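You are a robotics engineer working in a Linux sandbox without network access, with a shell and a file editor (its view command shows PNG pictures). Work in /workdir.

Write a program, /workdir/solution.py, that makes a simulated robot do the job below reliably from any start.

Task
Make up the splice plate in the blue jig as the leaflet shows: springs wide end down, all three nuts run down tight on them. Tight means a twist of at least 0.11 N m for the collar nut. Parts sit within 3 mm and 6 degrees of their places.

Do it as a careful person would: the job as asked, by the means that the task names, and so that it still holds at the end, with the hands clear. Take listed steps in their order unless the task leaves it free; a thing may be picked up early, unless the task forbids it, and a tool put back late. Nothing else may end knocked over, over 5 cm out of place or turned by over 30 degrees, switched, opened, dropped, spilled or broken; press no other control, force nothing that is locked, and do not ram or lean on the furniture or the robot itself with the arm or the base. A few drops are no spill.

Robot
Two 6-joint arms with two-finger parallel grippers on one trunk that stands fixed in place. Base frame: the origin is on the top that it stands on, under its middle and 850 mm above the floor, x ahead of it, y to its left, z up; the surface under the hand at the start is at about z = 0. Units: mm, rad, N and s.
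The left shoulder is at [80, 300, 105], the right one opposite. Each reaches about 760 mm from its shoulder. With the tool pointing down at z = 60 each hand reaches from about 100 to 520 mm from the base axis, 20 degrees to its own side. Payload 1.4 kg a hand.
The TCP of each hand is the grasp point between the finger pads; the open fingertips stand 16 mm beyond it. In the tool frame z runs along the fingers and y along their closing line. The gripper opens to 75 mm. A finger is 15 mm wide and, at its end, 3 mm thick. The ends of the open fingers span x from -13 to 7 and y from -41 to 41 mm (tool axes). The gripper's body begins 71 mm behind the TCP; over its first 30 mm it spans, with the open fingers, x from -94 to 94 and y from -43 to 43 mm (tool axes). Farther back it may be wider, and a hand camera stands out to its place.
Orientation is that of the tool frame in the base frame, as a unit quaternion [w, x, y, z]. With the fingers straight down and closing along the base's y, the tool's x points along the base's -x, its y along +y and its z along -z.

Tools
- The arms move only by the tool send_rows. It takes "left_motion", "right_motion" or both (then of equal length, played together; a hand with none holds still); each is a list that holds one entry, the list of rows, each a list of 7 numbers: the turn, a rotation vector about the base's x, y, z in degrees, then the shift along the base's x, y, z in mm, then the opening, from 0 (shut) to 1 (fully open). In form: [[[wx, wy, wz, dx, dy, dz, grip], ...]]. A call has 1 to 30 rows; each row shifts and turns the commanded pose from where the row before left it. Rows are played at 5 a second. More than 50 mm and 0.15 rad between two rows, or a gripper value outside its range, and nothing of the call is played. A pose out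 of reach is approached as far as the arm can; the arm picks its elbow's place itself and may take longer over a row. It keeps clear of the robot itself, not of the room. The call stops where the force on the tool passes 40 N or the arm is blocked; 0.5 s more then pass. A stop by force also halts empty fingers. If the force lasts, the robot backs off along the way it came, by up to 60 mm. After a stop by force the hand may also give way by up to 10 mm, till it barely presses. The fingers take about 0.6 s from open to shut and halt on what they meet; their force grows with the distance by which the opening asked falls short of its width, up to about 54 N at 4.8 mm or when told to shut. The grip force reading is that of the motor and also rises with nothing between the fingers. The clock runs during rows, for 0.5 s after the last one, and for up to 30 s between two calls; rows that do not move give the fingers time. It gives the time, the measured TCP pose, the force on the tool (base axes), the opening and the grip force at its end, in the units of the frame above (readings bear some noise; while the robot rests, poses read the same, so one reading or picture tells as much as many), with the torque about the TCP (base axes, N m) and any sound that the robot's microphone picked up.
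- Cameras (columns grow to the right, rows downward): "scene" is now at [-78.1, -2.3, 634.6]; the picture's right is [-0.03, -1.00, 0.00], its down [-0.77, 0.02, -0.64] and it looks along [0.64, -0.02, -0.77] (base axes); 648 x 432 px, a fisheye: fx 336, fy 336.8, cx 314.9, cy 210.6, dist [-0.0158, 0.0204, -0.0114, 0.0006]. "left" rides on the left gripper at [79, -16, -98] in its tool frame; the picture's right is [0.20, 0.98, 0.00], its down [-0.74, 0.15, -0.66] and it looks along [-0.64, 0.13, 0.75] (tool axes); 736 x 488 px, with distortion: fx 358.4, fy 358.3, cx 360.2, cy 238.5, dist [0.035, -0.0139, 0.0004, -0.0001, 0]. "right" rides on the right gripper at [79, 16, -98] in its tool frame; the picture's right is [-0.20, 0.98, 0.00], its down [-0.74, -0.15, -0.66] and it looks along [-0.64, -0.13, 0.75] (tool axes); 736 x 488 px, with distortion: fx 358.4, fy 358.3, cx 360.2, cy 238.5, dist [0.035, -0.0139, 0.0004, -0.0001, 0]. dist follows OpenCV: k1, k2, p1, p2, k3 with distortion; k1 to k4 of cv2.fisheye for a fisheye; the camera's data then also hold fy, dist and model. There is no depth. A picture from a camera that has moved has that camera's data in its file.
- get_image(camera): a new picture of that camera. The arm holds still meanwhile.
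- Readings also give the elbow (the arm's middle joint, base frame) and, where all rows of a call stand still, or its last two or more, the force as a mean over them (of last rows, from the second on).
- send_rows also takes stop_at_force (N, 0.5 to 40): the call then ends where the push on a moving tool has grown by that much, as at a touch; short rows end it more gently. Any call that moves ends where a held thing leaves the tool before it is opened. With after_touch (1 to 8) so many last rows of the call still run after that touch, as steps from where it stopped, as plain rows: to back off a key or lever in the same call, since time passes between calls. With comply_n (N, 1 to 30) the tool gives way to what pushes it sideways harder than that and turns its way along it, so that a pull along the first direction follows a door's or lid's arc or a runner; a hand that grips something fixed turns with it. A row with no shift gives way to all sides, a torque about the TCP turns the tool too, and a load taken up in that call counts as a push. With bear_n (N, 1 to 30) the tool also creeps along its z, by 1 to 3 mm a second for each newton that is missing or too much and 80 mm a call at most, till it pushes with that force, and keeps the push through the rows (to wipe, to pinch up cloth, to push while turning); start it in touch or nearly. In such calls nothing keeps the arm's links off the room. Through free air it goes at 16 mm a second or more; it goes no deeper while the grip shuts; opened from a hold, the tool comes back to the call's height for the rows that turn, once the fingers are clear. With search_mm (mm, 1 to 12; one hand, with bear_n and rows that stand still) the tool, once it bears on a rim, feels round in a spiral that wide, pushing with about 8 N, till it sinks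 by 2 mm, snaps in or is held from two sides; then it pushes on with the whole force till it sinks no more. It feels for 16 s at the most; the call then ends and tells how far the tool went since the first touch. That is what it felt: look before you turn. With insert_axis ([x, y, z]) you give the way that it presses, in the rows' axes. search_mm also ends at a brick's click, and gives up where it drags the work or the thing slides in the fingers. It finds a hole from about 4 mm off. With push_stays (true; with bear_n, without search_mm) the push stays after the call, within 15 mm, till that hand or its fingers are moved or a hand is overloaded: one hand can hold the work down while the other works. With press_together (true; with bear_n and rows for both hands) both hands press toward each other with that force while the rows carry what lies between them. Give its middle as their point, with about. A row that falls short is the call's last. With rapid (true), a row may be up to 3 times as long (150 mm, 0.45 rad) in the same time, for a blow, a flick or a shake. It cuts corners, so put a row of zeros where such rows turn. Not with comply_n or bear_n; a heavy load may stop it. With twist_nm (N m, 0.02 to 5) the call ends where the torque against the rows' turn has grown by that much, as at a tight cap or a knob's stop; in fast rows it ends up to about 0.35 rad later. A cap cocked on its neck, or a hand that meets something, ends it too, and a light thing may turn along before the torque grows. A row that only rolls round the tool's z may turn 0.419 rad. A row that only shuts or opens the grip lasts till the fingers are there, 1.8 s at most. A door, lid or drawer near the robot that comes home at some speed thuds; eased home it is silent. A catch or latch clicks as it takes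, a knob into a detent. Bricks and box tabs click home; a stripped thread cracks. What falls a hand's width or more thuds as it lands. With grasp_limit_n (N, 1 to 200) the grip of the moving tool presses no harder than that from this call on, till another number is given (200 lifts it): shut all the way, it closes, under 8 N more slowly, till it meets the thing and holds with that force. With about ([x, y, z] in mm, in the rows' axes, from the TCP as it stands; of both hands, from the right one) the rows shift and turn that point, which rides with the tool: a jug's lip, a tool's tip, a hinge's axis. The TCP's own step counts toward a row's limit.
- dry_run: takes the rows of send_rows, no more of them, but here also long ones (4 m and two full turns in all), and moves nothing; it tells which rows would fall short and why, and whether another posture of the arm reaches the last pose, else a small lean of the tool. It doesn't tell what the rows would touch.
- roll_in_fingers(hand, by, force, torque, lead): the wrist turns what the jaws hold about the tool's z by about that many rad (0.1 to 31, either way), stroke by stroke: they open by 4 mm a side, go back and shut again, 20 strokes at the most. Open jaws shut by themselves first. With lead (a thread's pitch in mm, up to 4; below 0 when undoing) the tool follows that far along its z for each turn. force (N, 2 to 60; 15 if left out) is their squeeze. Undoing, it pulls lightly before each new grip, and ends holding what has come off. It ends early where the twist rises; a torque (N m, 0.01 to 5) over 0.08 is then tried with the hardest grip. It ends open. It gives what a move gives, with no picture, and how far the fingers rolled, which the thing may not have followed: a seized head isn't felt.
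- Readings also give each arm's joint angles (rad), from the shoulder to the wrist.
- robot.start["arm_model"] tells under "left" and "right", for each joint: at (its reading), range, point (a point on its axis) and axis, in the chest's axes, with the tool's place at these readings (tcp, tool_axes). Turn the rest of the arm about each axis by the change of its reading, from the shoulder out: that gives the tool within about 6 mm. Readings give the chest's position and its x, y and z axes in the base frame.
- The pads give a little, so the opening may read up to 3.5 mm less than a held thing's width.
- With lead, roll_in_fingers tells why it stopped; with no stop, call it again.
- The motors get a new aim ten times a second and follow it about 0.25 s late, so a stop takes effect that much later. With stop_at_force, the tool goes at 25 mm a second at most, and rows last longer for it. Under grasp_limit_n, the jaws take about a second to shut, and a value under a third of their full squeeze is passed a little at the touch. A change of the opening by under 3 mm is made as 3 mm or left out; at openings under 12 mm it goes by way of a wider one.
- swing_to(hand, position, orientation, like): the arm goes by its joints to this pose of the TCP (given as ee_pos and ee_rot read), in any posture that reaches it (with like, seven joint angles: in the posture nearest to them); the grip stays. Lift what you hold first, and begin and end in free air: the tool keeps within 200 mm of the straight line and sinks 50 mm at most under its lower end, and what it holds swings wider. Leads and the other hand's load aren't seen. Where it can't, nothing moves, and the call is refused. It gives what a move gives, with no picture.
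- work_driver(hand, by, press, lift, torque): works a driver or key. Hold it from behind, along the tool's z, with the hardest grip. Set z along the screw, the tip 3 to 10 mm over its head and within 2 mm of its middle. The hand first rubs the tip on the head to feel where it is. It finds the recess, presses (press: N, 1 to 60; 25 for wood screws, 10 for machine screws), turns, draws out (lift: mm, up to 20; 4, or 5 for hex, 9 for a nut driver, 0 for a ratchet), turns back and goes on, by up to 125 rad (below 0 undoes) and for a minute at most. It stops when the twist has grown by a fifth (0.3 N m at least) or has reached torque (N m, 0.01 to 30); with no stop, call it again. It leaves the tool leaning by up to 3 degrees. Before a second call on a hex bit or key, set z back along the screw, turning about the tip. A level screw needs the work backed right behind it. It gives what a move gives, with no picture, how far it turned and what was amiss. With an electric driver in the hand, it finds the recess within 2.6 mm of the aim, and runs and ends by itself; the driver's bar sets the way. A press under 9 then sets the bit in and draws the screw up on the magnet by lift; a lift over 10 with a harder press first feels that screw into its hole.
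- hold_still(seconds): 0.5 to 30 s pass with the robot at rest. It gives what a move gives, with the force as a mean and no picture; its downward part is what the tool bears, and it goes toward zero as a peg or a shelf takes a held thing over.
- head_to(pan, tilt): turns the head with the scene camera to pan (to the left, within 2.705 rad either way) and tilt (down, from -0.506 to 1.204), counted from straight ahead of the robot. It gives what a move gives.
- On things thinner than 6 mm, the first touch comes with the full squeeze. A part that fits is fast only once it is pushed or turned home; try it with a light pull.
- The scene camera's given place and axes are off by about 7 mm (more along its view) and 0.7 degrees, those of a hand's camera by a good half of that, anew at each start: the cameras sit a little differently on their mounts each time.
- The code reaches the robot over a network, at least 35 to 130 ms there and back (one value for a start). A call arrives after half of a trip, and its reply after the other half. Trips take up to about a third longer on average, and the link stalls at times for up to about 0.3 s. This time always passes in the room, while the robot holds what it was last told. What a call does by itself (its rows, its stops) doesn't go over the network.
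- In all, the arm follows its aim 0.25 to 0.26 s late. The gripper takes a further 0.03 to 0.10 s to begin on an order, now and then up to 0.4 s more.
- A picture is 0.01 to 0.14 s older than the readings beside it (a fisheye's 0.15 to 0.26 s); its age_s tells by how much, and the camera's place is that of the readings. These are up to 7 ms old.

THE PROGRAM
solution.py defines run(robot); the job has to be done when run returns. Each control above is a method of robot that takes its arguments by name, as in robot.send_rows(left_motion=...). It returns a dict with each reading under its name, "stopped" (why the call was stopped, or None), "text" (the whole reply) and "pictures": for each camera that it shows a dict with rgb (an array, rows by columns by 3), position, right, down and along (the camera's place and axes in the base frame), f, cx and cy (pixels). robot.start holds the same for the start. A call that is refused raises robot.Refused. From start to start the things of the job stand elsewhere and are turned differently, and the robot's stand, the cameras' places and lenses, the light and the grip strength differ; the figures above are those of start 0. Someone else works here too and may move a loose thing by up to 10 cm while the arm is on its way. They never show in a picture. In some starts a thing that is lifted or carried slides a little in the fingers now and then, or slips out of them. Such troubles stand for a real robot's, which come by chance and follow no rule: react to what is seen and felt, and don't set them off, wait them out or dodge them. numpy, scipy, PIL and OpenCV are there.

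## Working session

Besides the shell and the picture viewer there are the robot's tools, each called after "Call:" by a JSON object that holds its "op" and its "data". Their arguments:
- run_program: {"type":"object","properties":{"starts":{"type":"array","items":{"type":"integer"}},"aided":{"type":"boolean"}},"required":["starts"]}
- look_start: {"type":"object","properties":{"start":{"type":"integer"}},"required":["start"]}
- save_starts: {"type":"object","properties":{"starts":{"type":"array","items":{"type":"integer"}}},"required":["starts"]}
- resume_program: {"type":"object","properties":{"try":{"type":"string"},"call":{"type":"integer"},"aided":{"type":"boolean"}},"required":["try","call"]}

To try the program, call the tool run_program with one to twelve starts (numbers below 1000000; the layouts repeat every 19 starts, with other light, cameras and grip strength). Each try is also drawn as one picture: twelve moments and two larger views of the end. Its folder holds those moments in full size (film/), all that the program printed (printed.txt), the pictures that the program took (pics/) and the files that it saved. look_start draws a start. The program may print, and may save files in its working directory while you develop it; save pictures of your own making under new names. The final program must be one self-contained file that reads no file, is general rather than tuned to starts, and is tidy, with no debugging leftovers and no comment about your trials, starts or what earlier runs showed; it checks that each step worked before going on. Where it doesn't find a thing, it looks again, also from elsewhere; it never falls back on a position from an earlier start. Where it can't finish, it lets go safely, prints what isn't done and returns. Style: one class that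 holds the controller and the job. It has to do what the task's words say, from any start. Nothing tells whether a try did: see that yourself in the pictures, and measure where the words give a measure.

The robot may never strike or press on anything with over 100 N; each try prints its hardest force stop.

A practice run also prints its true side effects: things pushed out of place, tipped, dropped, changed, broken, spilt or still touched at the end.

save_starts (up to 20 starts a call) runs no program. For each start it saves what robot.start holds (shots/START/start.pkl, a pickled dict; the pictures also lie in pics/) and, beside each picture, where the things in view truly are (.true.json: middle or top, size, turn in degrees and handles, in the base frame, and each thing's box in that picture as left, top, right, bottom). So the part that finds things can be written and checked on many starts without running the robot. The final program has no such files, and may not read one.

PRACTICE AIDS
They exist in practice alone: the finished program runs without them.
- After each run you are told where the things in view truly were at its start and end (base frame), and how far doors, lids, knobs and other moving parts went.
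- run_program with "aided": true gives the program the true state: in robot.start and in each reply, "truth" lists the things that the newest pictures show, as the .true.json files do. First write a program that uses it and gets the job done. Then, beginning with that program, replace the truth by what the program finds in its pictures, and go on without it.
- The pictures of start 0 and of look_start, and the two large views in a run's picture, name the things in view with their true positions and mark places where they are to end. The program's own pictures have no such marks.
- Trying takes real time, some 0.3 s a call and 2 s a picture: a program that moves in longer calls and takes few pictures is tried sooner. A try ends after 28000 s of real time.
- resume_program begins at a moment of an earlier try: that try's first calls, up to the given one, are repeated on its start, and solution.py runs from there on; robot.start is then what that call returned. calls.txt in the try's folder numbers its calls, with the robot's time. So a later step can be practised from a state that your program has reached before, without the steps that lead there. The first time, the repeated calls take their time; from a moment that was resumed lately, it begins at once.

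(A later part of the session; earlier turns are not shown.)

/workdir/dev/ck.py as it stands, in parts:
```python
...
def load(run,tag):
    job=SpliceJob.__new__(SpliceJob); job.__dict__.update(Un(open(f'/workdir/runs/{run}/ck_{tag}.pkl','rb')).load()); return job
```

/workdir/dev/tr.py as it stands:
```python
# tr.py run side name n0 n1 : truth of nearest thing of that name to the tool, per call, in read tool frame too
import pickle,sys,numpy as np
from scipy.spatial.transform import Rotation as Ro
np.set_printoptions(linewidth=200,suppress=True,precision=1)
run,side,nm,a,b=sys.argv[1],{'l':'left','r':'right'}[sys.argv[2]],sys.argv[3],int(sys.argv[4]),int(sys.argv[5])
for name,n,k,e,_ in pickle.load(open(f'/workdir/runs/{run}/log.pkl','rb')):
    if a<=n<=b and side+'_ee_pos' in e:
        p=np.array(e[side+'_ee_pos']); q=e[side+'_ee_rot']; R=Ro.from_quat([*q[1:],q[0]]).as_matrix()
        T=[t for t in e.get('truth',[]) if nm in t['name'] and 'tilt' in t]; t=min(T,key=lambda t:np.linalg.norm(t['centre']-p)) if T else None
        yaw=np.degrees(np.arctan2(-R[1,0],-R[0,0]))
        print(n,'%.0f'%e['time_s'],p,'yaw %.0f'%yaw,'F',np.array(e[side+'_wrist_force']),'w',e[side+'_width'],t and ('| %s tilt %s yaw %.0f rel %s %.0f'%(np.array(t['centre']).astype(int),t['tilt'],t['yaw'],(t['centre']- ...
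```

```bash
cd /workdir; grep -h TROUBLE runs/016_start*/dev.txt | cut -c1-200; for s in 78 79 80 81 84 89 94; do echo == $s; grep TROUBLE runs/016_start$s/dev.txt | cut -c1-200; done; cat dev/devjob.py; cat dev/e7.py
```

```text
 597 t918 TROUBLE RuntimeError('the spring slipped out of the fingers') ['attempt', 'bring', 'lift', 'glide', 'play']
 750 t1147 TROUBLE RuntimeError('the nut slipped out of the fingers') ['attempt', 'bring', 'enter', 'travel', 'route', 'sweep', 'play']
 756 t1051 TROUBLE RuntimeError('the nut is no longer where it was seen') ['attempt', 'bring', 'take', 'take', 'locate', 'locate']
 499 t804 TROUBLE RuntimeError('the spring is no longer where it was seen') ['attempt', 'bring', 'approach', 'locate', 'locate']
  45 t148 TROUBLE RuntimeError('the bolt is no longer where it was seen') ['attempt', 'bring', 'approach', 'locate', 'locate']
 545 t797 TROUBLE RuntimeError('the spring is no longer where it was seen') ['attempt', 'bring', 'approach', 'locate', 'locate']
 562 t833 TROUBLE RuntimeError('the spring is no longer where it was seen') ['attempt', 'bring', 'approach', 'locate', 'locate']
 791 t1138 TROUBLE RuntimeError('the nut is no longer on its bolt') ['attempt', 'bring', 'run_down', 'regrip', 'check_nut', 'check_nut']
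 453 t626 TROUBLE RuntimeError('the spring is no longer where it was seen') ['attempt', 'bring', 'approach', 'locate', 'locate']
 480 t682 TROUBLE RuntimeError('the fingers closed badly on the spring') ['attempt', 'bring', 'take', 'take', 'close_on']
 660 t961 TROUBLE RuntimeError('the spring slipped out of the fingers') ['attempt', 'bring', 'lift', 'glide', 'play']
 692 t1035 TROUBLE RuntimeError('the spring cannot be gripped where it lies') ['attempt', 'bring', 'approach']
 706 t1079 TROUBLE RuntimeError('the spring cannot be gripped where it lies') ['attempt', 'bring', 'approach']
 716 t1107 TROUBLE RuntimeError('the spring cannot be gripped where it lies') ['attempt', 'bring', 'approach']
 726 t1134 TROUBLE RuntimeError('the spring cannot be gripped where it lies') ['attempt', 'bring', 'approach']
 736 t1162 TROUBLE RuntimeError('the spring cannot be gripped where it lies') ['attempt', 'bring', 'approach']
 746 t1190 TROUBLE RuntimeError('the spring cannot be gripped where it lies') ['attempt', 'bring', 'approach']
 756 t1218 TROUBLE RuntimeError('the spring cannot be gripped where it lies') ['attempt', 'bring', 'approach']
 766 t1247 TROUBLE RuntimeError('the spring cannot be gripped where it lies') ['attempt', 'bring', 'approach']
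 776 t1276 TROUBLE RuntimeError('the spring cannot be gripped where it lies') ['attempt', 'bring', 'approach']
 786 t1305 TROUBLE RuntimeError('the spring cannot be gripped where it lies') ['attempt', 'bring', 'approach']
 796 t1334 TROUBLE RuntimeError('the spring cannot be gripped where it lies') ['attempt', 'bring', 'approach']
 806 t1362 TROUBLE RuntimeError('the spring cannot be gripped where it lies') ['attempt', 'bring', 'approach']
 816 t1391 TROUBLE RuntimeError('the spring cannot be gripped where it lies') ['attempt', 'bring', 'approach']
 826 t1420 TROUBLE RuntimeError('the spring cannot be gripped where it lies') ['attempt', 'bring', 'approach']
 838 t1452 TROUBLE RuntimeError('the spring cannot be gripped where it lies') ['attempt', 'bring', 'approach']
 848 t1479 TROUBLE RuntimeError('the spring cannot be gripped where it lies') ['attempt', 'bring', 'approach']
 858 t1506 TROUBLE RuntimeError('the spring cannot be gripped where it lies') ['attempt', 'bring', 'approach']
 868 t1534 TROUBLE RuntimeError('the spring cannot be gripped where it lies') ['attempt', 'bring', 'approach']
 878 t1563 TROUBLE RuntimeError('the spring cannot be gripped where it lies') ['attempt', 'bring', 'approach']
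  87 t158 TROUBLE RuntimeError('there is no free way for the left arm') ['attempt', 'bring', 'enter', 'travel', 'route']
== 78
 597 t918 TROUBLE RuntimeError('the spring slipped out of the fingers') ['attempt', 'bring', 'lift', 'glide', 'play']
 750 t1147 TROUBLE RuntimeError('the nut slipped out of the fingers') ['attempt', 'bring', 'enter', 'travel', 'route', 'sweep', 'play']
== 79
 756 t1051 TROUBLE RuntimeError('the nut is no longer where it was seen') ['attempt', 'bring', 'take', 'take', 'locate', 'locate']
== 80
 499 t804 TROUBLE RuntimeError('the spring is no longer where it was seen') ['attempt', 'bring', 'approach', 'locate', 'locate']
== 81
  45 t148 TROUBLE RuntimeError('the bolt is no longer where it was seen') ['attempt', 'bring', 'approach', 'locate', 'locate']
== 84
 545 t797 TROUBLE RuntimeError('the spring is no longer where it was seen') ['attempt', 'bring', 'approach', 'locate', 'locate']
 562 t833 TROUBLE RuntimeError('the spring is no longer where it was seen') ['attempt', 'bring', 'approach', 'locate', 'locate']
== 89
 791 t1138 TROUBLE RuntimeError('the nut is no longer on its bolt') ['attempt', 'bring', 'run_down', 'regrip', 'check_nut', 'check_nut']
== 94
  87 t158 TROUBLE RuntimeError('there is no free way for the left arm') ['attempt', 'bring', 'enter', 'travel', 'route']


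# ======================================================================= development harness only
import pickle, time, traceback, os, sys
np.set_printoptions(linewidth=200, suppress=True, precision=2)
KINDS = {'bare bolt': BOLT, 'splice plate': PLATE, 'dished washer': WASHER, 'cone spring': SPRING, 'collar nut': NUT}
TNAME = {k.name: n for n, k in KINDS.items()}
JIGS={0:(280,100),1:(280,100),2:(280,0),3:(280,100),4:(230,50),5:(280,500),6:(230,150),7:(280,50),8:(230,100),9:(280,150),10:(280,100),11:(280,150),12:(230,100),13:(230,0),14:(230,200),15:(230,50),16:(280,150),17:(280,100),18:(280,200)}
START = int(os.getcwd().split('start')[-1].split('_')[0]); J = np.array([*JIGS[START % 19], 0.])
class Cap(Exception): pass
CAP = 2600
class Logged:
    def __init__(s, robot):
        s._r = robot; s.start = robot.start; s.Refused = robot.Refused; s.log = []; s.views = []
        s.tr = robot.start.get('truth'); s.n = 0
    def __getattr__(s, name):
        f = getattr(s._r, name)
        def call(**k):
            try: o = f(**k)
            except s.Refused as e:
                say('   REFUSED', s.n, name, str(e)[:300])
                if name != 'send_rows': raise
                o = f(**k, rapid=True)
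            s.n += 1
            if o.get('time_s', 0) > CAP: raise Cap()
            e = {a: b for a, b in o.items() if a != 'pictures'}
            if o.get('truth'): s.tr = o['truth']
            s.log.append((name, s.n, k, e, 0))
            if 'reach' in o['text'] or 'at its end' in o['text']: say('   SHORT', s.n, [l for l in o['text'].split('\n') if 'reach' in l or 'its end' in l][0][:150])
            if 'ound' in o['text'].replace('round', '').replace('found', ''): say('   SOUND', s.n, [l for l in o['text'].split('\n') if 'ound' in l][0][:150])
            if o.get('stopped'): say('   STOP', s.n, name, o['stopped'])
            return o
        return call
    def save(s): pickle.dump(s.log, open('log.pkl', 'wb')); pickle.dump(s.views, open('views.pkl', 'wb'))
LOGF = open('dev.txt', 'w')
def say(*a): print(*a, file=LOGF, flush=True)
def brief(job, arm, tag=''):
    r = job.reading; t = job.tool(arm)
    say(f"{job.robot.n:4d} t={r['time_s']:.0f} {tag:14s}", arm.side[0], t[:3, 3].round(1), (-t[:2, 2] * 57.3).round(1), 'yaw %.0f' % bearing(-t[:3, 0]), 'F', r[arm.side + '_wrist_force'], 'w', r[arm.side + '_width'], r[arm.side + '_gripper_force'])
class Pk(pickle.Pickler):
    def persistent_id(s, o): return o.name if any(o is k for k in KINDS.values()) else None
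class Un(pickle.Unpickler):
    def persistent_load(s, n): return KINDS[TNAME[n]]
def checkpoint(job, tag):
    job.reading = job.robot.hold_still(seconds=0.5)
    Pk(open(f'ck_{tag}.pkl', 'wb')).dump({k: v for k, v in job.__dict__.items() if k not in ('robot', 'troubles')}); say('CHECKPOINT', tag, job.robot.n); job.robot.save()
def restore(R, path):
    job = Dev.__new__(Dev); job.__dict__.update(Un(open(path, 'rb')).load()); job.robot = R; job.troubles = (RuntimeError, ValueError, cv2.error, R.Refused); job.reading = R.start; return job
def note(job): say('    ', [l for l in job.reading['text'].split('\n') if not l.startswith(('left_', 'right_', 'time_s', 'chest', 'head', 'truth'))])
def vs(job, kind, pose):
    c = middle(kind, pose); T = [t for t in job.robot.tr or [] if t['name'] == TNAME[kind.name]]
    o = f"{kind.name} {c.round(1)} lean {lean_of(pose):.1f} yaw {bearing(pose[:3, 0]):.0f}"
    if T:
        t = min(T, key=lambda t: np.linalg.norm(t['centre'] - J - c)); o += f" | true {t['centre'] - J} tilt {t['tilt']} yaw {t['yaw']}"
    return o
def truths(job, near=None):
    return [(t['name'].split()[1], (t['centre'] - J).astype(int).tolist(), t['tilt'], int(t['yaw'])) for t in job.robot.tr or [] if t['name'] in KINDS and (near is None or np.abs(t['centre'] - J - [0, near, 0])[:2].max() < 30)]
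class Dev(SpliceJob):
    def stamp(self): return f"{self.robot.n:4d} t{self.reading['time_s']:.0f}"
    def look(self, arm):
        t1 = self.tool(arm); v = super().look(arm); R = self.robot
        R.views.append(dict(n=R.n, side=arm.side, pose=v.pose, tool=v.tool, opening=v.opening, anchored=v.anchored, truth=R.tr, mount=arm.mount,
                            held=arm.held and (arm.held.kind.name, arm.held.pose), fitted=[(t.kind.name, t.pose) for t in self.fitted],
                            loose=[(t.kind.name, t.pose) for t in self.loose], tag=sys._getframe(1).f_code.co_name, jump=step_between(t1, v.tool)))
        v.n = R.n; v.jump = step_between(t1, v.tool)
        return v
    def calibrate(self, arm): super().calibrate(arm); say(self.stamp(), 'calibrated', arm.side, arm.calibrated)
    def note(self, thing):
        super().note(thing)
        if any(t is thing for t in self.loose): say(self.stamp(), ' note %.2f' % thing.match, vs(self, thing.kind, thing.pose))
    def search(self, *a, **k):
        say(self.stamp(), 'search', self.lost_at, [k.name for k in self.missing(a[1])]); super().search(*a, **k); say(self.stamp(), 'searched; missing', [k.name for k in self.missing(a[1])])
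    def locate(self, view, thing, *a, **k):
        super().locate(view, thing, *a, **k); say(self.stamp(), ' locate %.2f' % thing.match, vs(self, thing.kind, thing.pose))
    def forget(self, thing): say(self.stamp(), ' FORGET %.2f' % thing.match, vs(self, thing.kind, thing.pose)); super().forget(thing)
    def check_load(self, view, *a, **k):
        h = view.arm.held; b = h.pose; super().check_load(view, *a, **k)
        say(self.stamp(), ' load %.2f' % h.match, 'd', step_between(b, h.pose).round(0), vs(self, h.kind, view.tool @ h.pose), 'jump', view.jump[:3].round(1))
    def check_bolt(self, view, place):
        b = [t for t in self.fitted if t.place == place][0]; p = b.pose; o = super().check_bolt(view, place); say(self.stamp(), ' bolt', p is not b.pose, vs(self, BOLT, b.pose)); return o
    def wriggle(self, arm):
        z = self.underside(arm); super().wriggle(arm); say(self.stamp(), ' WRIGGLE %.1f -> %.1f' % (z, self.underside(arm)))
    def check_seat(self, view, kind, place):
        o = super().check_seat(view, kind, place); say(self.stamp(), ' seat %.2f' % o.match, o.kind and vs(self, kind, o.pose)); return o
    def check_nut(self, view, nut, place):
        b = nut.pose; super().check_nut(view, nut, place); say(self.stamp(), ' nut dz %.1f dyaw %.0f' % (nut.pose[2, 3] - b[2, 3], wrapped(bearing(nut.pose[:3, 0]) - bearing(b[:3, 0]), 60)), vs(self, NUT, nut.pose))
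    def roll(self, arm, start, degrees, *a, **k):
        o = super().roll(arm, start, degrees, *a, **k); r = self.reading
        if degrees < 0: say(self.stamp(), ' roll %.0f' % degrees, o, 'tool', self.tool(arm)[:3, 3].round(1), 'w', r[arm.side + '_width'], 'F', r[arm.side + '_wrist_force'], 'Tz', r[arm.side + '_wrist_torque'][2])
        return o
    def advance(self, arm, goal, *a, **k):
        n = self.robot.n; o = super().advance(arm, goal, *a, **k); say(self.stamp(), f' adv {self.robot.n - n} short {o:.1f} miss', step_between(goal, self.tool(arm))[:3].round(1), 'F', self.reading[arm.side + '_wrist_force']); return o
    def plan(self, thing, place):
        m = super().plan(thing, place); g = m and m.grip
        say(self.stamp(), ' plan', thing.kind.name, place, g and (g.arm.side, 'lean', g.lean, 'lvl', g.hold.level, 'bite', g.hold.bite, 'open', g.opening, 'give', g.give, 'direct' if m.direct else 'relay')); return m
    def take(self, thing, grip):
        try: super().take(thing, grip)
        finally: say(self.stamp(), ' width', self.opening(grip.arm))
    def let_go(self, arm):
        o = super().let_go(arm); say(self.stamp(), ' let go', vs(self, o.kind, o.pose)); return o
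    def attempt(self, kind, place):
        say(self.stamp(), 'ATTEMPT', kind.name, place, 'cpu %.0f' % time.process_time())
        try: return super().attempt(kind, place)
        except Exception as e: say(self.stamp(), 'TROUBLE', repr(e), [f.name for f in traceback.extract_tb(e.__traceback__)][1:]); raise
    def centre(self, ring, place):
        say(self.stamp(), ' PINCH', vs(self, ring.kind, ring.pose)); return super().centre(ring, place)
    def inspect_place(self, kind, place, *views):
        o = super().inspect_place(kind, place, *views); say(self.stamp(), ' merged %.2f' % o.match, o.kind and vs(self, kind, o.pose)); return o
    def still_sits(self, kind, place):
        try: o = super().still_sits(kind, place)
        except Exception as e: say(self.stamp(), 'TROUBLE in review', repr(e)); raise
        if not o: say(self.stamp(), 'UNFIT', kind.name, place)
        return o
    def recover(self, place):
        try: return super().recover(place)
        except Exception as e: say(self.stamp(), 'TROUBLE in recover', repr(e)); raise
    def fit(self, kind, place):
        checkpoint(self, f'{kind.name}{place:.0f}'); super().fit(kind, place); say(self.stamp(), 'FITTED', kind.name, place, truths(self, place))
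def run(robot):
    R = Logged(robot); job = restore(R, RESUME) if RESUME else Dev(R)
    try: main(R, job)
    except Exception as e: say(traceback.format_exc()); print('EXC', repr(e))
    say('END', job.stamp(), 'cpu %.0f' % time.process_time(), truths(job)); R.save()
RESUME = None
def main(R, job):
    job.work(); R.get_image(camera='scene')
```

```bash
cd /workdir; cat dev/lg.sh; awk '$1>=560 && $1<=660' runs/016_start78/dev.txt | cut -c1-190 | head -60; echo ......; awk '$1>=725 && $1<=800' runs/016_start78/dev.txt | cut -c1-190 | head -40
```

```text
#!/bin/bash
# lg.sh run from to : compact log between call numbers
awk -v a=$2 -v b=$3 '$1+0>=a && $1+0<=b || (/SHORT|STOP|SOUND|REFUSED/ && $2+0>=a && $2+0<=b)' /workdir/runs/$1/dev.txt | sed -e 's/ jump .*//; s/ F \[.*//; s/  */ /g; s/\[ /[/g; s/\.\([] ]\)/\1/g; s/RuntimeError//; s/yaw \(-*[0-9]*\)\.0/yaw \1/; s/'"'"'//g' | cut -c1-170
 561 t845  adv 4 short 0.0 miss [ 0.3 -0.1  0. ] F [4.0, 4.6, 0.4]
 562 t845  load 0.75 d [ 0. -0.  0.  0.  1.  0.] spring [-0.5 -0.8 60. ] lean 1.2 yaw 15 | true [ 0. -1. 61.] tilt 0 yaw 12.0 jump [-0.7 -0.6 -2.2]
 564 t846  adv 2 short -0.8 miss [-0.7 -0.2 -0.8] F [4.4, 4.6, 0.6]
 568 t852  let go spring [-0.1 -0.3 59. ] lean 0.1 yaw 15 | true [ 1.  0. 57.] tilt 0 yaw 12.0
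 569 t852  seat 0.68 spring [ 1.1  0.5 57. ] lean 0.2 yaw -133 | true [ 1.  0. 57.] tilt 0 yaw 12.0
 573 t864  seat 0.70 spring [ 0.9  0.5 57. ] lean 0.1 yaw -45 | true [ 1.  0. 57.] tilt 0 yaw 12.0
 575 t869  seat 0.69 spring [ 0.5 -0.3 57. ] lean 0.2 yaw -180 | true [ 1.  0. 57.] tilt 0 yaw 12.0
 575 t869  merged 0.70 spring [ 0.7 -0.1 57. ] lean 0.1 yaw -45 | true [ 1.  0. 57.] tilt 0 yaw 12.0
 575 t869 FITTED spring 0.0 [('plate', [1, -2, 40], 0, 90), ('bolt', [0, 0, 52], 0, -90), ('washer', [-1, 0, 44], 0, 0), ('spring', [1, 0, 57], 0, 12)]
 579 t878  seat 0.60 washer [ -0.6 -99.3  44.5] lean 0.1 yaw 90 | true [  -1. -100.   44.] tilt 0 yaw -75.0
 581 t883  seat 0.75 washer [ -0.4 -99.9  44.5] lean 0.1 yaw 90 | true [  -1. -100.   44.] tilt 0 yaw -75.0
 581 t883  merged 0.75 washer [ -0.4 -99.5  44.5] lean 0.1 yaw 90 | true [  -1. -100.   44.] tilt 0 yaw -75.0
 581 t883 ATTEMPT spring -100.0 cpu 136
 581 t883  plan spring -100.0 ('right', 'lean', 100, 'lvl', 8, 'bite', 5, 'open', 49, 'give', 0.0, 'relay')
 584 t895  locate 0.39 spring [ 107.9 -437.4   13.7] lean 101.7 yaw -72 | true [ 108. -435.   18.] tilt 35 yaw 71.0
 584 t895  plan spring -100.0 ('right', 'lean', 120, 'lvl', 8, 'bite', 5, 'open', 41, 'give', 0.0, 'relay')
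 586 t902  locate 0.39 spring [ 108.  -436.1   17. ] lean 34.0 yaw 32 | true [ 108. -435.   18.] tilt 35 yaw 71.0
 586 t902  plan spring -100.0 ('right', 'lean', 50, 'lvl', 8, 'bite', 5, 'open', 49, 'give', 0.0, 'relay')
 588 t906  locate 0.39 spring [ 108.1 -436.2   16.8] lean 35.0 yaw 32 | true [ 108. -435.   18.] tilt 35 yaw 71.0
 590 t908  locate 0.39 spring [ 108.7 -435.4   16.5] lean 36.1 yaw 27 | true [ 108. -435.   18.] tilt 35 yaw 71.0
 595 t913  adv 5 short -0.3 miss [ 0.3  0.1 -0.3] F [2.1, 0.1, 1.7]
 596 t915  width 29.5
 597 t918 TROUBLE RuntimeError('the spring slipped out of the fingers') ['attempt', 'bring', 'lift', 'glide', 'play']
 604 t932  seat 0.85 plate [ 0.7 -1.7 40. ] lean 0.4 yaw 90 | true [ 1. -2. 40.] tilt 0 yaw 90.0
 609 t947  seat 0.68 plate [ 0.6 -0.1 40. ] lean 0.3 yaw 90 | true [ 1. -2. 40.] tilt 0 yaw 90.0
 613 t959  seat 0.38 plate [ 1.1  1.3 40. ] lean 0.4 yaw 90 | true [ 1. -2. 40.] tilt 0 yaw 90.0
 613 t959  merged 0.85 plate [ 0.6 -0.9 40. ] lean 0.4 yaw 90 | true [ 1. -2. 40.] tilt 0 yaw 90.0
 616 t967  seat 0.55 washer [ -0.8 -99.5  44.5] lean 0.1 yaw 90 | true [  -1. -100.   44.] tilt 0 yaw -75.0
 618 t972  seat 0.75 washer [ -0.4 -99.8  44.5] lean 0.1 yaw 90 | true [  -1. -100.   44.] tilt 0 yaw -75.0
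 618 t972  merged 0.75 washer [ -0.4 -99.8  44.5] lean 0.1 yaw 90 | true [  -1. -100.   44.] tilt 0 yaw -75.0
 618 t972 ATTEMPT spring -100.0 cpu 149
 618 t972 search {} ['spring']
 620 t977  note 0.39 spring [ 111.4 -437.9   16.1] lean 25.1 yaw -146 | true [ 109. -437.   18.] tilt 30 yaw 76.0
 624 t982  note 0.44 spring [ 112.9 -439.3   13.5] lean 103.4 yaw -143 | true [ 109. -437.   18.] tilt 30 yaw 76.0
 632 t996  note 0.55 spring [ 111.  -436.6   16.8] lean 30.6 yaw 149 | true [ 109. -437.   18.] tilt 30 yaw 76.0
 632 t996 searched; missing []
 632 t996  plan spring -100.0 ('right', 'lean', -40, 'lvl', 8, 'bite', 5, 'open', 49, 'give', 0.0, 'relay')
 634 t1004  locate 0.65 spring [ 109.8 -436.8   16.1] lean 27.1 yaw -2 | true [ 109. -437.   18.] tilt 30 yaw 76.0
 636 t1006  locate 0.67 spring [ 110.5 -436.5   15.9] lean 25.7 yaw -3 | true [ 109. -437.   18.] tilt 30 yaw 76.0
 642 t1011  adv 6 short -0.2 miss [ 0.6 -0.9  0. ] F [-4.9, 1.2, 0.3]
 643 t1013  width 31.7
 645 t1015  load 0.66 d [ 1. -0. -0. -0.  0.  0.] spring [ 111.8 -435.2   43.3] lean 25.5 yaw -3 | true [ 111. -437.   44.] tilt 31 yaw 76.0 jump [-0.4  1.4 -0. ]
 647 t1020  load 0.80 d [ 1. -0. -0.  0. -1. -0.] spring [ -70.5 -390.1   67.8] lean 8.8 yaw -88 | true [ -71. -390.   68.] tilt 13 yaw -10.0 jump [ 0.4  0.1 -0.1]
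 655 t1026  adv 7 short 14.9 miss [-0.2 -0.1 15.2] F [0.2, -0.1, 5.4]
 658 t1031  let go spring [ -66.2 -390.    26.1] lean 0.1 yaw -89 | true [ -66. -388.   23.] tilt 0 yaw -11.0
 659 t1031  locate 1.00 spring [ -65.5 -387.4   25.9] lean 0.6 yaw -45 | true [ -66. -388.   23.] tilt 0 yaw -11.0
 659 t1031 ATTEMPT spring -100.0 cpu 164
 659 t1031  plan spring -100.0 ('right', 'lean', 0, 'lvl', 8, 'bite', 5, 'open', 49, 'give', 0.0, 'direct')
......
 725 t1105  seat 0.63 spring [   1.4 -100.8   57. ] lean 0.2 yaw -43 | true [   1. -100.   57.] tilt 0 yaw -12.0
 725 t1105  merged 0.68 spring [  1.5 -99.7  57. ] lean 0.1 yaw -43 | true [   1. -100.   57.] tilt 0 yaw -12.0
 725 t1105 FITTED spring -100.0 [('bolt', [0, -100, 52], 0, 90), ('washer', [-1, -100, 44], 0, -75), ('spring', [1, -100, 57], 0, -12)]
 731 t1121  seat 0.77 spring [  1.5 100.6  57. ] lean 0.1 yaw -180 | true [  1. 100.  57.] tilt 0 yaw -102.0
 733 t1126  seat 0.65 spring [ 0.7 99.8 57. ] lean 0.2 yaw -133 | true [  1. 100.  57.] tilt 0 yaw -102.0
 735 t1129  seat 0.79 spring [  0.7 100.   57. ] lean 0.2 yaw -136 | true [  1. 100.  57.] tilt 0 yaw -102.0
 735 t1129  merged 0.79 spring [  1.3 100.   57. ] lean 0.2 yaw -136 | true [  1. 100.  57.] tilt 0 yaw -102.0
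 735 t1129 ATTEMPT nut 100.0 cpu 166
 735 t1129  plan nut 100.0 ('left', 'lean', 0, 'lvl', 8.5, 'bite', 3.5, 'open', 38, 'give', 0.0, 'direct')
 737 t1132  locate 0.85 nut [ -68.1 -121.2   19. ] lean 0.2 yaw 11 | true [ -68. -121.   19.] tilt 0 yaw 11.0
 739 t1134  locate 0.85 nut [ -68.4 -122.1   19.8] lean 0.1 yaw 11 | true [ -68. -121.   19.] tilt 0 yaw 11.0
 744 t1138  adv 5 short -2.5 miss [-0.   1.  -2.5] F [2.1, -4.5, -0.4]
 748 t1143  width 19.8
 750 t1147 TROUBLE RuntimeError('the nut slipped out of the fingers') ['attempt', 'bring', 'enter', 'travel', 'route', 'sweep', 'play']
 752 t1152  seat 0.76 spring [  1.7 100.7  57. ] lean 0.2 yaw -180 | true [  1. 100.  57.] tilt 0 yaw -102.0
 754 t1157  seat 0.73 spring [  0.8 100.1  57. ] lean 0.3 yaw -89 | true [  1. 100.  57.] tilt 0 yaw -102.0
 756 t1160  seat 0.78 spring [  0.9 100.2  57. ] lean 0.3 yaw -90 | true [  1. 100.  57.] tilt 0 yaw -102.0
 756 t1160  merged 0.78 spring [  1.4 100.2  57. ] lean 0.3 yaw -90 | true [  1. 100.  57.] tilt 0 yaw -102.0
 756 t1160 ATTEMPT nut 100.0 cpu 167
 756 t1160 search {} ['nut']
 758 t1162  note 0.83 nut [ -64.4 -130.8   18.5] lean 0.0 yaw -11 | true [ -64. -130.   19.] tilt 0 yaw -9.0
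 758 t1162 searched; missing []
 758 t1162  plan nut 100.0 ('left', 'lean', 0, 'lvl', 8.5, 'bite', 3.5, 'open', 38, 'give', 0.0, 'direct')
 760 t1166  locate 0.83 nut [ -64.2 -131.2   18.6] lean 0.2 yaw -10 | true [ -64. -130.   19.] tilt 0 yaw -9.0
 762 t1168  locate 0.84 nut [ -64.  -131.5   18.9] lean 0.3 yaw -10 | true [ -64. -130.   19.] tilt 0 yaw -9.0
 766 t1171  adv 4 short -0.1 miss [-0.5 -0.1 -0.1] F [1.4, -3.0, 1.1]
 767 t1173  width 19.8
 771 t1183  load 0.66 d [ 0. -0. -0. -0. -1. -0.] nut [ -0.1  99.6 116.3] lean 1.2 yaw 150 | true [  0.  99. 115.] tilt 1 yaw 150.0 jump [-0.4  0.   0.4]
 771 t1183  bolt True bolt [  0.2 100.1  52. ] lean 0.0 yaw 90 | true [  1. 100.  52.] tilt 0 yaw 90.0
 776 t1187  adv 5 short 0.5 miss [1.  0.2 0.5] F [-0.1, -1.1, 1.1]
 777 t1187  load 0.58 d [ 0. -0.  0. -0. -1. -0.] nut [  1.1 100.2  92.3] lean 1.1 yaw 151 | true [  1. 100.  91.] tilt 1 yaw 157.0 jump [-0.   0.   0.3]
 781 t1190  adv 4 short 5.3 miss [-1.6 -0.9  5.3] F [2.9, -0.7, 9.4]
 782 t1194  roll -195 True tool [  1.6 101.2  98.2] w 19.4 F [-0.8, -0.7, 8.1] Tz 0.08
 785 t1199  nut dz 1.0 dyaw 16 nut [ 0.1 99.  83.9] lean 0.3 yaw 32 | true [  0. 100.  83.] tilt 0 yaw -28.0
 789 t1208  roll -240 True tool [  1.5 100.7 100.5] w 17.5 F [0.9, -1.4, 7.5] Tz 0.03
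 792 t1212  nut dz -0.6 dyaw 12 nut [  0.2 100.1  82.2] lean 0.3 yaw 45 | true [  0. 100.  82.] tilt 0 yaw 106.0
 797 t1222  roll -210 True tool [  0.3 100.1  98.6] w 20.0 F [0.4, -2.1, 5.8] Tz 0.03
 800 t1227  nut dz -0.5 dyaw -1 nut [  0.3 100.1  80.7] lean 0.3 yaw 16 | true [  0. 100.  81.] tilt 0 yaw -104.0
```

```bash
cd /workdir; awk '$1>=760 && $1<=850' runs/016_start89/dev.txt | cut -c1-190 | head -50; echo ......; awk '$1>=60 && $1<=140' runs/016_start94/dev.txt | cut -c1-190 | head -40
```

```text
 762 t1097  seat 0.70 spring [-1.   0.2 57. ] lean 0.2 yaw -137 | true [-1. -1. 57.] tilt 0 yaw 1.0
 762 t1097  merged 0.72 spring [-0.9 -0.3 57. ] lean 0.1 yaw -0 | true [-1. -1. 57.] tilt 0 yaw 1.0
 762 t1097 ATTEMPT nut 0.0 cpu 77
 762 t1097  plan nut 0.0 ('right', 'lean', 0, 'lvl', 8.5, 'bite', 3.5, 'open', 38, 'give', 0.0, 'direct')
 764 t1102  locate 0.77 nut [ 177.1 -319.1   18.2] lean 0.2 yaw 6 | true [ 177. -320.   19.] tilt 0 yaw -113.0
 766 t1104  locate 0.77 nut [ 176.9 -318.7   18.4] lean 0.3 yaw 7 | true [ 177. -320.   19.] tilt 0 yaw -113.0
 770 t1108  adv 4 short 0.6 miss [1.2 0.2 0.6] F [-0.3, 0.2, 1.9]
 771 t1110  width 19.8
 775 t1121  load 0.58 d [-1. -0. -0.  0. -1.  0.] nut [ -3.4   2.3 120.5] lean 0.5 yaw 149 | true [ -3.   2. 120.] tilt 1 yaw 29.0 jump [-0.5  0.8 -0.5]
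 775 t1121  bolt False bolt [ 0.1 -0.  52. ] lean 0.0 yaw 90 | true [ 0.  0. 52.] tilt 0 yaw 90.0
 780 t1125  adv 5 short 0.0 miss [-0.1  1.3  0. ] F [1.5, 1.8, 0.3]
 781 t1125  load 0.56 d [ 0.  0. -0.  0.  0. -0.] nut [-0.9 -0.2 91.3] lean 0.3 yaw 150 | true [-1.  2. 91.] tilt 1 yaw 30.0 jump [-0.9 -1.4 -0.3]
 787 t1130  adv 6 short 5.6 miss [1.9 0.6 5.6] F [-0.9, 3.1, 7.8]
 788 t1133  roll -210 True tool [-2.1  1.2 98.5] w 19.8 F [0.8, 0.8, 6.6] Tz 0.04
 791 t1138 TROUBLE RuntimeError('the nut is no longer on its bolt') ['attempt', 'bring', 'run_down', 'regrip', 'check_nut', 'check_nut']
 797 t1150  seat 0.68 spring [ 1.7 -2.5 57. ] lean 0.2 yaw -135 | true [ 2. -3. 57.] tilt 0 yaw 1.0
 799 t1155  seat 0.67 spring [ 2.3 -3.6 57. ] lean 0.2 yaw -1 | true [ 2. -3. 57.] tilt 0 yaw 1.0
 801 t1158  seat 0.73 spring [ 2.1 -3.9 57. ] lean 0.2 yaw 90 | true [ 2. -3. 57.] tilt 0 yaw 1.0
 801 t1158  merged 0.73 spring [ 2.4 -3.  57. ] lean 0.2 yaw 90 | true [ 2. -3. 57.] tilt 0 yaw 1.0
 801 t1158 UNFIT spring 0.0
 801 t1158 FITTED nut 0.0 [('plate', [0, 1, 40], 0, 89), ('bolt', [0, 0, 52], 0, 90), ('washer', [-1, -1, 44], 0, -30), ('spring', [2, -3, 57], 0, 1)]
 806 t1173  seat 0.80 plate [-0.  1. 40.] lean 0.4 yaw 90 | true [ 0.  1. 40.] tilt 0 yaw 89.0
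 811 t1188  seat 0.75 plate [-0.1  1.1 40. ] lean 0.4 yaw 90 | true [ 0.  1. 40.] tilt 0 yaw 89.0
 813 t1191  seat 0.39 plate [-0.3  3.3 40. ] lean 0.3 yaw 90 | true [ 0.  1. 40.] tilt 0 yaw 89.0
 813 t1191  merged 0.80 plate [-0.1  1.1 40. ] lean 0.4 yaw 90 | true [ 0.  1. 40.] tilt 0 yaw 89.0
 815 t1194  seat 0.44 washer [-0.1 -1.5 44.5] lean 0.1 yaw 90 | true [-1. -1. 44.] tilt 0 yaw -30.0
 817 t1199  seat 0.72 washer [-0.5 -1.5 44.5] lean 0.1 yaw 90 | true [-1. -1. 44.] tilt 0 yaw -30.0
 819 t1202  seat 0.59 washer [ 0.9 -0.9 44.5] lean 0.1 yaw 90 | true [-1. -1. 44.] tilt 0 yaw -30.0
 819 t1202  merged 0.72 washer [-0.2 -2.  44.5] lean 0.1 yaw 90 | true [-1. -1. 44.] tilt 0 yaw -30.0
 819 t1202 ATTEMPT spring 0.0 cpu 80
 819 t1202  PINCH spring [ 2.4 -3.  57. ] lean 0.2 yaw 90 | true [ 2. -3. 57.] tilt 0 yaw 1.0
 828 t1210  adv 5 short 0.5 miss [-0.6 -0.4  0.5] F [1.8, 1.2, 1.1]
 834 t1218  seat 0.66 spring [ 0.3 -0.7 57. ] lean 0.2 yaw -136 | true [ 0. -1. 57.] tilt 0 yaw 4.0
 836 t1221  seat 0.64 spring [ 0.3 -0.9 57. ] lean 0.2 yaw 180 | true [ 0. -1. 57.] tilt 0 yaw 4.0
 838 t1226  seat 0.69 spring [ 0.6 -2.1 57. ] lean 0.1 yaw -1 | true [ 0. -1. 57.] tilt 0 yaw 4.0
 838 t1226  merged 0.69 spring [ 0.2 -0.9 57. ] lean 0.1 yaw -1 | true [ 0. -1. 57.] tilt 0 yaw 4.0
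 838 t1226 FITTED spring 0.0 [('plate', [0, 1, 40], 0, 89), ('bolt', [0, 0, 52], 0, 90), ('washer', [-1, -1, 44], 0, -30), ('spring', [0, -1, 57], 0, 4)]
 841 t1232  seat 0.60 spring [ 0.4 -1.2 57. ] lean 0.1 yaw 90 | true [ 0. -1. 57.] tilt 0 yaw 4.0
 843 t1237  seat 0.62 spring [-0.8 -1.6 57. ] lean 0.2 yaw 44 | true [ 0. -1. 57.] tilt 0 yaw 4.0
 845 t1240  seat 0.72 spring [-0. -1. 57.] lean 0.2 yaw -45 | true [ 0. -1. 57.] tilt 0 yaw 4.0
 845 t1240  merged 0.72 spring [-0.6 -1.3 57. ] lean 0.2 yaw -45 | true [ 0. -1. 57.] tilt 0 yaw 4.0
 845 t1240 ATTEMPT nut 0.0 cpu 81
 847 t1243  seat 0.23 nut [-2.3  0.2 73.9] lean 0.1 yaw -0 | true [  0. 100.  74.] tilt 0 yaw 95.0
 849 t1248  seat 0.26 nut [-0.5 -1.9 74. ] lean 0.0 yaw -2 | true [  0. 100.  74.] tilt 0 yaw 95.0
......
  60 t130  load 0.35 d [-2.  0.  1. -1. -0. -0.] bolt [188.4 265.3  86.2] lean 0.3 yaw 58 | true [184. 265.  86.] tilt 1 yaw -120.0 jump [-0.3  0.9  1.3]
  69 t139  adv 8 short 11.6 miss [ 3.1  0.3 12.7] F [-1.7, -1.5, -2.0]
  72 t143  let go bolt [193.2 270.2  38.8] lean 1.0 yaw 57 | true [190. 271.  38.] tilt 0 yaw -120.0
  73 t143  locate 1.00 bolt [186.8 271.2  38.2] lean 1.0 yaw 55 | true [190. 271.  38.] tilt 0 yaw -120.0
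  73 t143 ATTEMPT bolt 100.0 cpu 37
  73 t143  plan bolt 100.0 ('left', 'lean', 0, 'lvl', 27, 'bite', 8, 'open', 30.5, 'give', 0.0, 'direct')
  75 t146  locate 1.00 bolt [189.6 270.2  38.2] lean 0.7 yaw 59 | true [190. 271.  38.] tilt 0 yaw -120.0
  77 t149  locate 1.00 bolt [190.  269.4  38.1] lean 0.2 yaw 58 | true [190. 271.  38.] tilt 0 yaw -120.0
  85 t155  adv 8 short -1.4 miss [-0.2  0.6 -1.4] F [6.9, 3.2, 0.2]
  86 t156  width 10.6
  87 t158 TROUBLE RuntimeError('there is no free way for the left arm') ['attempt', 'bring', 'enter', 'travel', 'route']
  89 t161  load 0.40 d [-2.  0.  0. -1.  0. -2.] bolt [185.8 265.5 121.5] lean 18.1 yaw 62 | true [184. 267. 122.] tilt 18 yaw -118.0 jump [ 0.3 -0.4 -0.1]
  91 t167  load 0.55 d [ 2.  0. -3.  0. -1.  1.] bolt [ -59.6 -175.6   82.2] lean 2.4 yaw -1 | true [ -59. -176.   80.] tilt 2 yaw 180.0 jump [ 1.   0.6 -1.4]
 100 t175  adv 8 short 14.2 miss [-0.5  0.1 14.5] F [-1.6, 1.7, 5.0]
 103 t179  let go bolt [ -66.6 -179.9   40.5] lean 0.2 yaw 0 | true [ -65. -179.   38.] tilt 0 yaw -179.0
 104 t179  locate 1.00 bolt [ -64.3 -180.    38.3] lean 1.2 yaw 0 | true [ -65. -179.   38.] tilt 0 yaw -179.0
 104 t179 ATTEMPT bolt 100.0 cpu 41
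 104 t179  plan bolt 100.0 ('left', 'lean', 0, 'lvl', 27, 'bite', 8, 'open', 30.5, 'give', 0.0, 'direct')
 106 t184  locate 0.73 bolt [-87.8 198.2  38. ] lean 0.2 yaw 109 | true [-88. 198.  38.] tilt 0 yaw -71.0
 108 t186  locate 0.76 bolt [-88.  198.   38.4] lean 0.4 yaw 109 | true [-88. 198.  38.] tilt 0 yaw -71.0
 115 t192  adv 7 short 0.4 miss [-0.5  0.3  0.4] F [1.3, 0.0, 1.7]
 116 t193  width 10.4
 119 t197  load 0.57 d [-0. -0.  0.  0. -1.  3.] bolt [ 2.5 98.2 95.8] lean 1.3 yaw 87 | true [ 2. 98. 95.] tilt 0 yaw -90.0 jump [1.1 0.4 0.5]
 124 t201  adv 5 short 0.2 miss [-0.5  0.2  0.2] F [0.8, -0.2, 0.0]
 125 t201  load 0.52 d [-0.  0.  0. -0.  0.  0.] bolt [-1.3 99.1 69.5] lean 0.2 yaw 90 | true [-2. 99. 69.] tilt 1 yaw -87.0 jump [-0.8 -1.1  0.3]
 130 t205  adv 5 short 5.4 miss [-0.7  0.3  5.5] F [3.3, -0.1, 5.6]
 132 t211  WRIGGLE 35.5 -> 35.5
 135 t213  adv 3 short 4.7 miss [-1.8  0.8  5.1] F [-1.9, 0.5, 10.7]
 140 t218  adv 4 short -0.4 miss [-0.9 -0.3 -0.4] F [-0.5, -0.2, -0.1]
```

```bash
cd /workdir; dev/lg.sh 016_start89 849 900 | head -30; cd dev; python tr.py 016_start89 r nut 775 800 2>&1 | tail -30; grep -n "SOUND" ../runs/016_start*/dev.txt | cut -c1-200 | head -20
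```

```text
 849 t1248 seat 0.26 nut [-0.5 -1.9 74 ] lean 0.0 yaw -2 | true [0 100 74] tilt 0 yaw 95
 851 t1252 seat 0.27 nut [0.3 -1.8 74.1] lean 0.1 yaw 44 | true [0 100 74] tilt 0 yaw 95
 851 t1252 merged 0.27 nut [0.3 -1.8 74.1] lean 0.1 yaw 44 | true [0 100 74] tilt 0 yaw 95
 851 t1252 search {} [nut]
 853 t1253 note 0.76 nut [-141.8 67.4 6.8] lean 1.2 yaw 39 | true [-142 67 7] tilt 0 yaw 39
 853 t1253 searched; missing []
 853 t1253 plan nut 0.0 (right, lean, -15, lvl, 8.5, bite, 3.5, open, 38, give, 0.0, relay)
 855 t1259 locate 0.76 nut [-141.4 67 6.9] lean 0.1 yaw 39 | true [-142 67 7] tilt 0 yaw 39
 857 t1261 locate 0.78 nut [-141.6 66.6 7 ] lean 0.1 yaw 39 | true [-142 67 7] tilt 0 yaw 39
 861 t1264 adv 4 short 0.4 miss [0.1 0.8 0.5]
 862 t1267 width 19.8
 864 t1268 load 0.62 d [2 -0 0 0 -0 -0] nut [-143.5 69.4 32.7] lean 0.3 yaw 39 | true [-144 70 33] tilt 1 yaw 45
 867 t1276 load 0.56 d [-1 0 -0 0 1 0] nut [-24.4 -176.7 60.7] lean 0.5 yaw -151 | true [-24 -177 61] tilt 1 yaw -138
 877 t1285 adv 9 short 10.5 miss [0.8 -1.2 10.9]
 880 t1289 let go nut [-19 -181.2 17.4] lean 0.6 yaw -151 | true [-18 -180 19] tilt 0 yaw -135
 881 t1289 locate 1.00 nut [-17.9 -180.3 18.5] lean 0.1 yaw 45 | true [-18 -180 19] tilt 0 yaw -135
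 881 t1289 ATTEMPT nut 0.0 cpu 85
 881 t1289 plan nut 0.0 (right, lean, 0, lvl, 8.5, bite, 3.5, open, 38, give, 0.0, direct)
 883 t1293 locate 1.00 nut [-17.9 -180.5 18.6] lean 0.2 yaw 46 | true [-18 -180 19] tilt 0 yaw -135
 885 t1295 locate 1.00 nut [-17.8 -180.9 19 ] lean 0.1 yaw 44 | true [-18 -180 19] tilt 0 yaw -135
 890 t1299 adv 5 short 0.2 miss [-0 -0.1 0.2]
 891 t1302 width 19.8
 894 t1306 load 0.66 d [-1 0 -0 -0 -1 -0] nut [-3.2 2.4 118.7] lean 1.2 yaw 89 | true [-4 2 118] tilt 0 yaw -90
 894 t1306 bolt True bolt [0.1 -0.1 52 ] lean 0.0 yaw 90 | true [0 0 52] tilt 0 yaw 90
 899 t1310 adv 5 short -0.5 miss [-0.4 -0.4 -0.5]
 900 t1310 load 0.61 d [-0 0 0 0 -0 -0] nut [-1 -0.9 90.8] lean 0.1 yaw 90 | true [-1 0 90] tilt 1 yaw -89
776 1122 [217.4  14.  126.4] yaw 152 F [1.4 3.8 1.7] w 19.8 | [227  -2 111] tilt 1 yaw 29 rel [16.9 10.2 14. ] -123 
777 1123 [218.   16.6 119.8] yaw 152 F [0.3 2.2 1. ] w 19.8 | [228   1 104] tilt 1 yaw 29 rel [17.   9.8 14.4] -123 
778 1123 [218.6  17.  111.6] yaw 152 F [0.6 1.9 1. ] w 19.8 | [228   1  96] tilt 1 yaw 30 rel [16.7 10.5 14.1] -122 
779 1124 [219.1  17.5 108.4] yaw 152 F [0.6 3.6 2.2] w 19.8 | [229   1  93] tilt 1 yaw 30 rel [17.3 10.8 13.9] -122 
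780 1125 [219.5  17.8 106.5] yaw 152 F [1.5 1.8 0.3] w 19.8 | [229   2  91] tilt 1 yaw 30 rel [16.6 10.4 14. ] -122 
782 1126 [219.2  18.1 105.6] yaw 152 F [0.7 0.9 1.3] w 19.8 | [229   2  90] tilt 1 yaw 30 rel [17.  10.6 14. ] -122 
783 1127 [220.   16.3 101. ] yaw 152 F [0.4 2.9 0.5] w 19.8 | [230   0  85] tilt 1 yaw 30 rel [17.2 10.6 14.6] -122 
784 1127 [220.5  16.6 100.9] yaw 152 F [-0.8 -2.7 -2. ] w 19.8 | [230   0  85] tilt 1 yaw 30 rel [16.9 11.1 14.5] -122 
785 1128 [221.   18.3 102.3] yaw 152 F [-1.6 -4.3 -1.7] w 19.8 | [231   2  87] tilt 1 yaw 30 rel [17.2 10.7 13.9] -122 
786 1129 [221.5  18.9 100.1] yaw 152 F [-1.7 -3.3  0.3] w 19.8 | [231   3  85] tilt 1 yaw 30 rel [16.5 10.4 13.7] -122 
787 1130 [222.4  18.6  99.3] yaw 152 F [-0.9  3.1  7.8] w 19.8 | [232   3  84] tilt 1 yaw 30 rel [16.5 10.2 13.9] -122 
788 1133 [216.9  15.6 104.3] yaw -57 F [0.8 0.8 6.6] w 19.8 | [228   2  84] tilt 0 yaw -179 rel [-19.3   1.1  18.6] -122 
789 1135 [217.9  14.7 102.8] yaw -58 F [0.6 0.3 0.8] w 35.7 | [230 100  74] tilt 0 yaw 95 rel [62.7 54.8 36.3] 153 
790 1138 [218.5  18.9  95.4] yaw 179 F [0.5 2.8 0.7] w 35.7 | [230 100  74] tilt 0 yaw 95 rel [ 10.6 -79.5  27.1] -84 
792 1140 [219.5  19.1  95.5] yaw 180 F [0.9 3.9 1.6] w 35.7 | [230 100  74] tilt 0 yaw 95 rel [ 10.7 -79.1  27.4] -85 
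793 1141 [221.4  21.  119.4] yaw 180 F [-0.4  0.3 -1.6] w 35.7 | [230 100  74] tilt 0 yaw 95 rel [  9.2 -74.8  51.9] -85 
794 1143 [219.5  20.  150.3] yaw -180 F [ 0.8  0.3 -2.3] w 35.7 | [230 100  74] tilt 0 yaw 95 rel [ 12.2 -73.1  82.7] -85 
795 1149 [231.8   2.3 140.2] yaw 7 F [ 0.2 -0.4  0.8] w 74.9 | [230 100  74] tilt 0 yaw 95 rel [-10.5  90.9  74.5] 88 
796 1150 [231.9   3.3 139.9] yaw 6 F [0.6 1.2 2.2] w 74.9 | [230 100  74] tilt 0 yaw 95 rel [-8.5 90.  74.3] 89 
798 1155 [218.2  29.3 133.7] yaw 124 F [0.5 0.4 1.5] w 74.9 | [230 100  74] tilt 0 yaw 95 rel [-46.5 -48.   65.1] -29 
800 1158 [230.8  18.9 133.2] yaw 67 F [-0.6 -2.   0.3] w 74.9 | [230 100  74] tilt 0 yaw 95 rel [-69.9  28.7  66.2] 28 
```

```bash
cd /workdir/dev; cat show.py | head -40; OMP_NUM_THREADS=1 python show.py 016_start89 775 781 791 -s .62
```

```text
# show.py run n n ... : pictures of calls n with what the program believed (fixtures cyan, things red)
from lib import *
import argparse
a=argparse.ArgumentParser(); a.add_argument('run'); a.add_argument('n',nargs='+',type=int); a.add_argument('-z',action='store_true'); a.add_argument('-s',type=float,default=.66); a.add_argument('-c',type=int,default=3); a.add_argument('-p',action='store_true'); a=a.parse_args()
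V={r['n']:r for r in recs('/workdir/runs/'+a.run)}; ims=[]
for n in a.n:
    r=V[n]; v=loadview(r)
    E=[board_edges(),jig_edges(v.pose[:3,3])]+[part_edges(v,BYNAME[k],p) for k,p in r['fitted']+r.get('loose',[])]
    if r['held']: E.append(part_edges(v,BYNAME[r['held'][0]],r['tool']@r['held'][1]))
    E=np.vstack(E)[:0 if a.p else None]
    if a.z:
        c=project(v,apply(r['tool'],[0,0,30])); im=overlay(v,E,box=[c[0]-120,c[1]-140,c[0]+120,c[1]+100],size=int(736*a.s))
    else: im=overlay(v,E,k=a.s,box=[0,0,736,488])
    cv2.putText(im,str(n),(3,13),0,.45,(0,255,255),1); ims.append(im)
mont(ims,cols=min(a.c,len(ims)))
```

View /workdir/v/a.png

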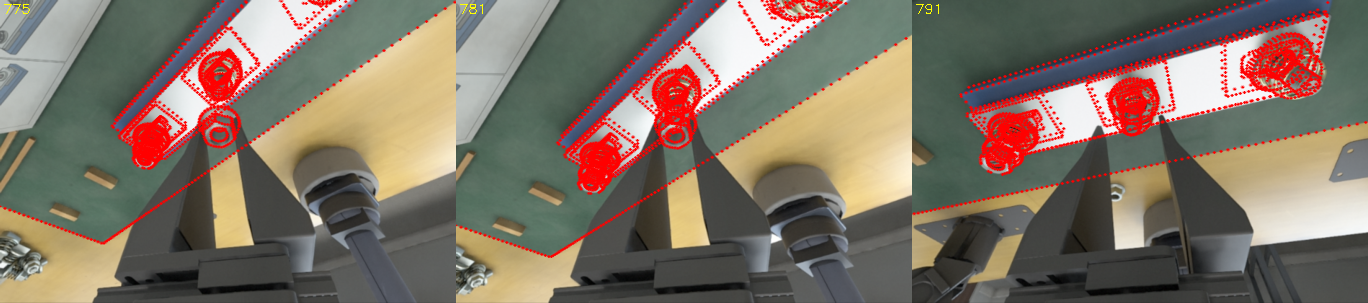

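```bash
cd /workdir/dev; cat > nutstat.py <<'EOF'
import pickle,glob,re,sys,numpy as np
JIGS={0:(280,100),1:(280,100),2:(280,0),3:(280,100),4:(230,50),5:(280,500),6:(230,150),7:(280,50),8:(230,100),9:(280,150),10:(280,100),11:(280,150),12:(230,100),13:(230,0),14:(230,200),15:(230,50),16:(280,150),17:(280,100),18:(280,200)}
rows=[]
for run in sorted(sum([glob.glob(f'/workdir/runs/{p}_start*') for p in sys.argv[1:]],[])):
    s=int(run.split('start')[-1]); J=np.array([*JIGS[s%19],0.])
    try: L=pickle.load(open(run+'/log.pkl','rb'))
    except: continue
    def near(tr,name,p):
        T=[t for t in tr or [] if t['name']==name]
        return min(T,key=lambda t:np.linalg.norm(np.array(t['centre'])-p)) if T else None
    for i,(name,n,k,e,_) in enumerate(L):
        if name=='send_rows' and 'twist_nm' in k:
            side='left' if 'left_motion' in k else 'right'
            p=np.array(e[side+'_ee_pos'])
            b=L[i-1][3].get('truth'); a=e.get('truth')
            nb=near(b,'collar nut',p); na=near(a,'collar nut',p)
            if nb is None or na is None or nb['centre'][2]<83.6: continue
            bb=near(b,'bare bolt',p-[0,0,45]); ba=near(a,'bare bolt',p-[0,0,45])
            d0=np.array(nb['centre'])-np.array(bb['centre']); d1=np.array(na['centre'])-np.array(ba['centre'])
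            nxt=near(L[min(i+3,len(L)-1)][3].get('truth'),'collar nut',p)
            rows.append((run.split('/')[-1],n,side[0],d0[:2],nb['centre'][2],nb['tilt'],d1[:2],na['centre'][2],ba['tilt'],nxt['centre'][2]))
for r in rows:
    if np.linalg.norm(r[3])>1.9 or np.linalg.norm(r[6])>1.5 or r[7]>83.5: print(*r)
print(len(rows), np.histogram([np.linalg.norm(r[3]) for r in rows],[0,.5,1.2,1.8,2.5,3.2,9])[0])
EOF
python nutstat.py 014 015 016
```

```text
015_start73 895 l [-2. -2.] 84.0 2 [1. 7.] 85.0 0 49.0
015_start74 1571 r [-1. -2.] 84.0 0 [0. 0.] 83.0 1 83.0
016_start89 788 r [2. 3.] 84.0 1 [-2.  2.] 84.0 1 74.0
016_start89 1007 r [ 1. -2.] 84.0 1 [-3.  0.] 84.0 1 84.0
89 [72 13  0  2  1  1]
```

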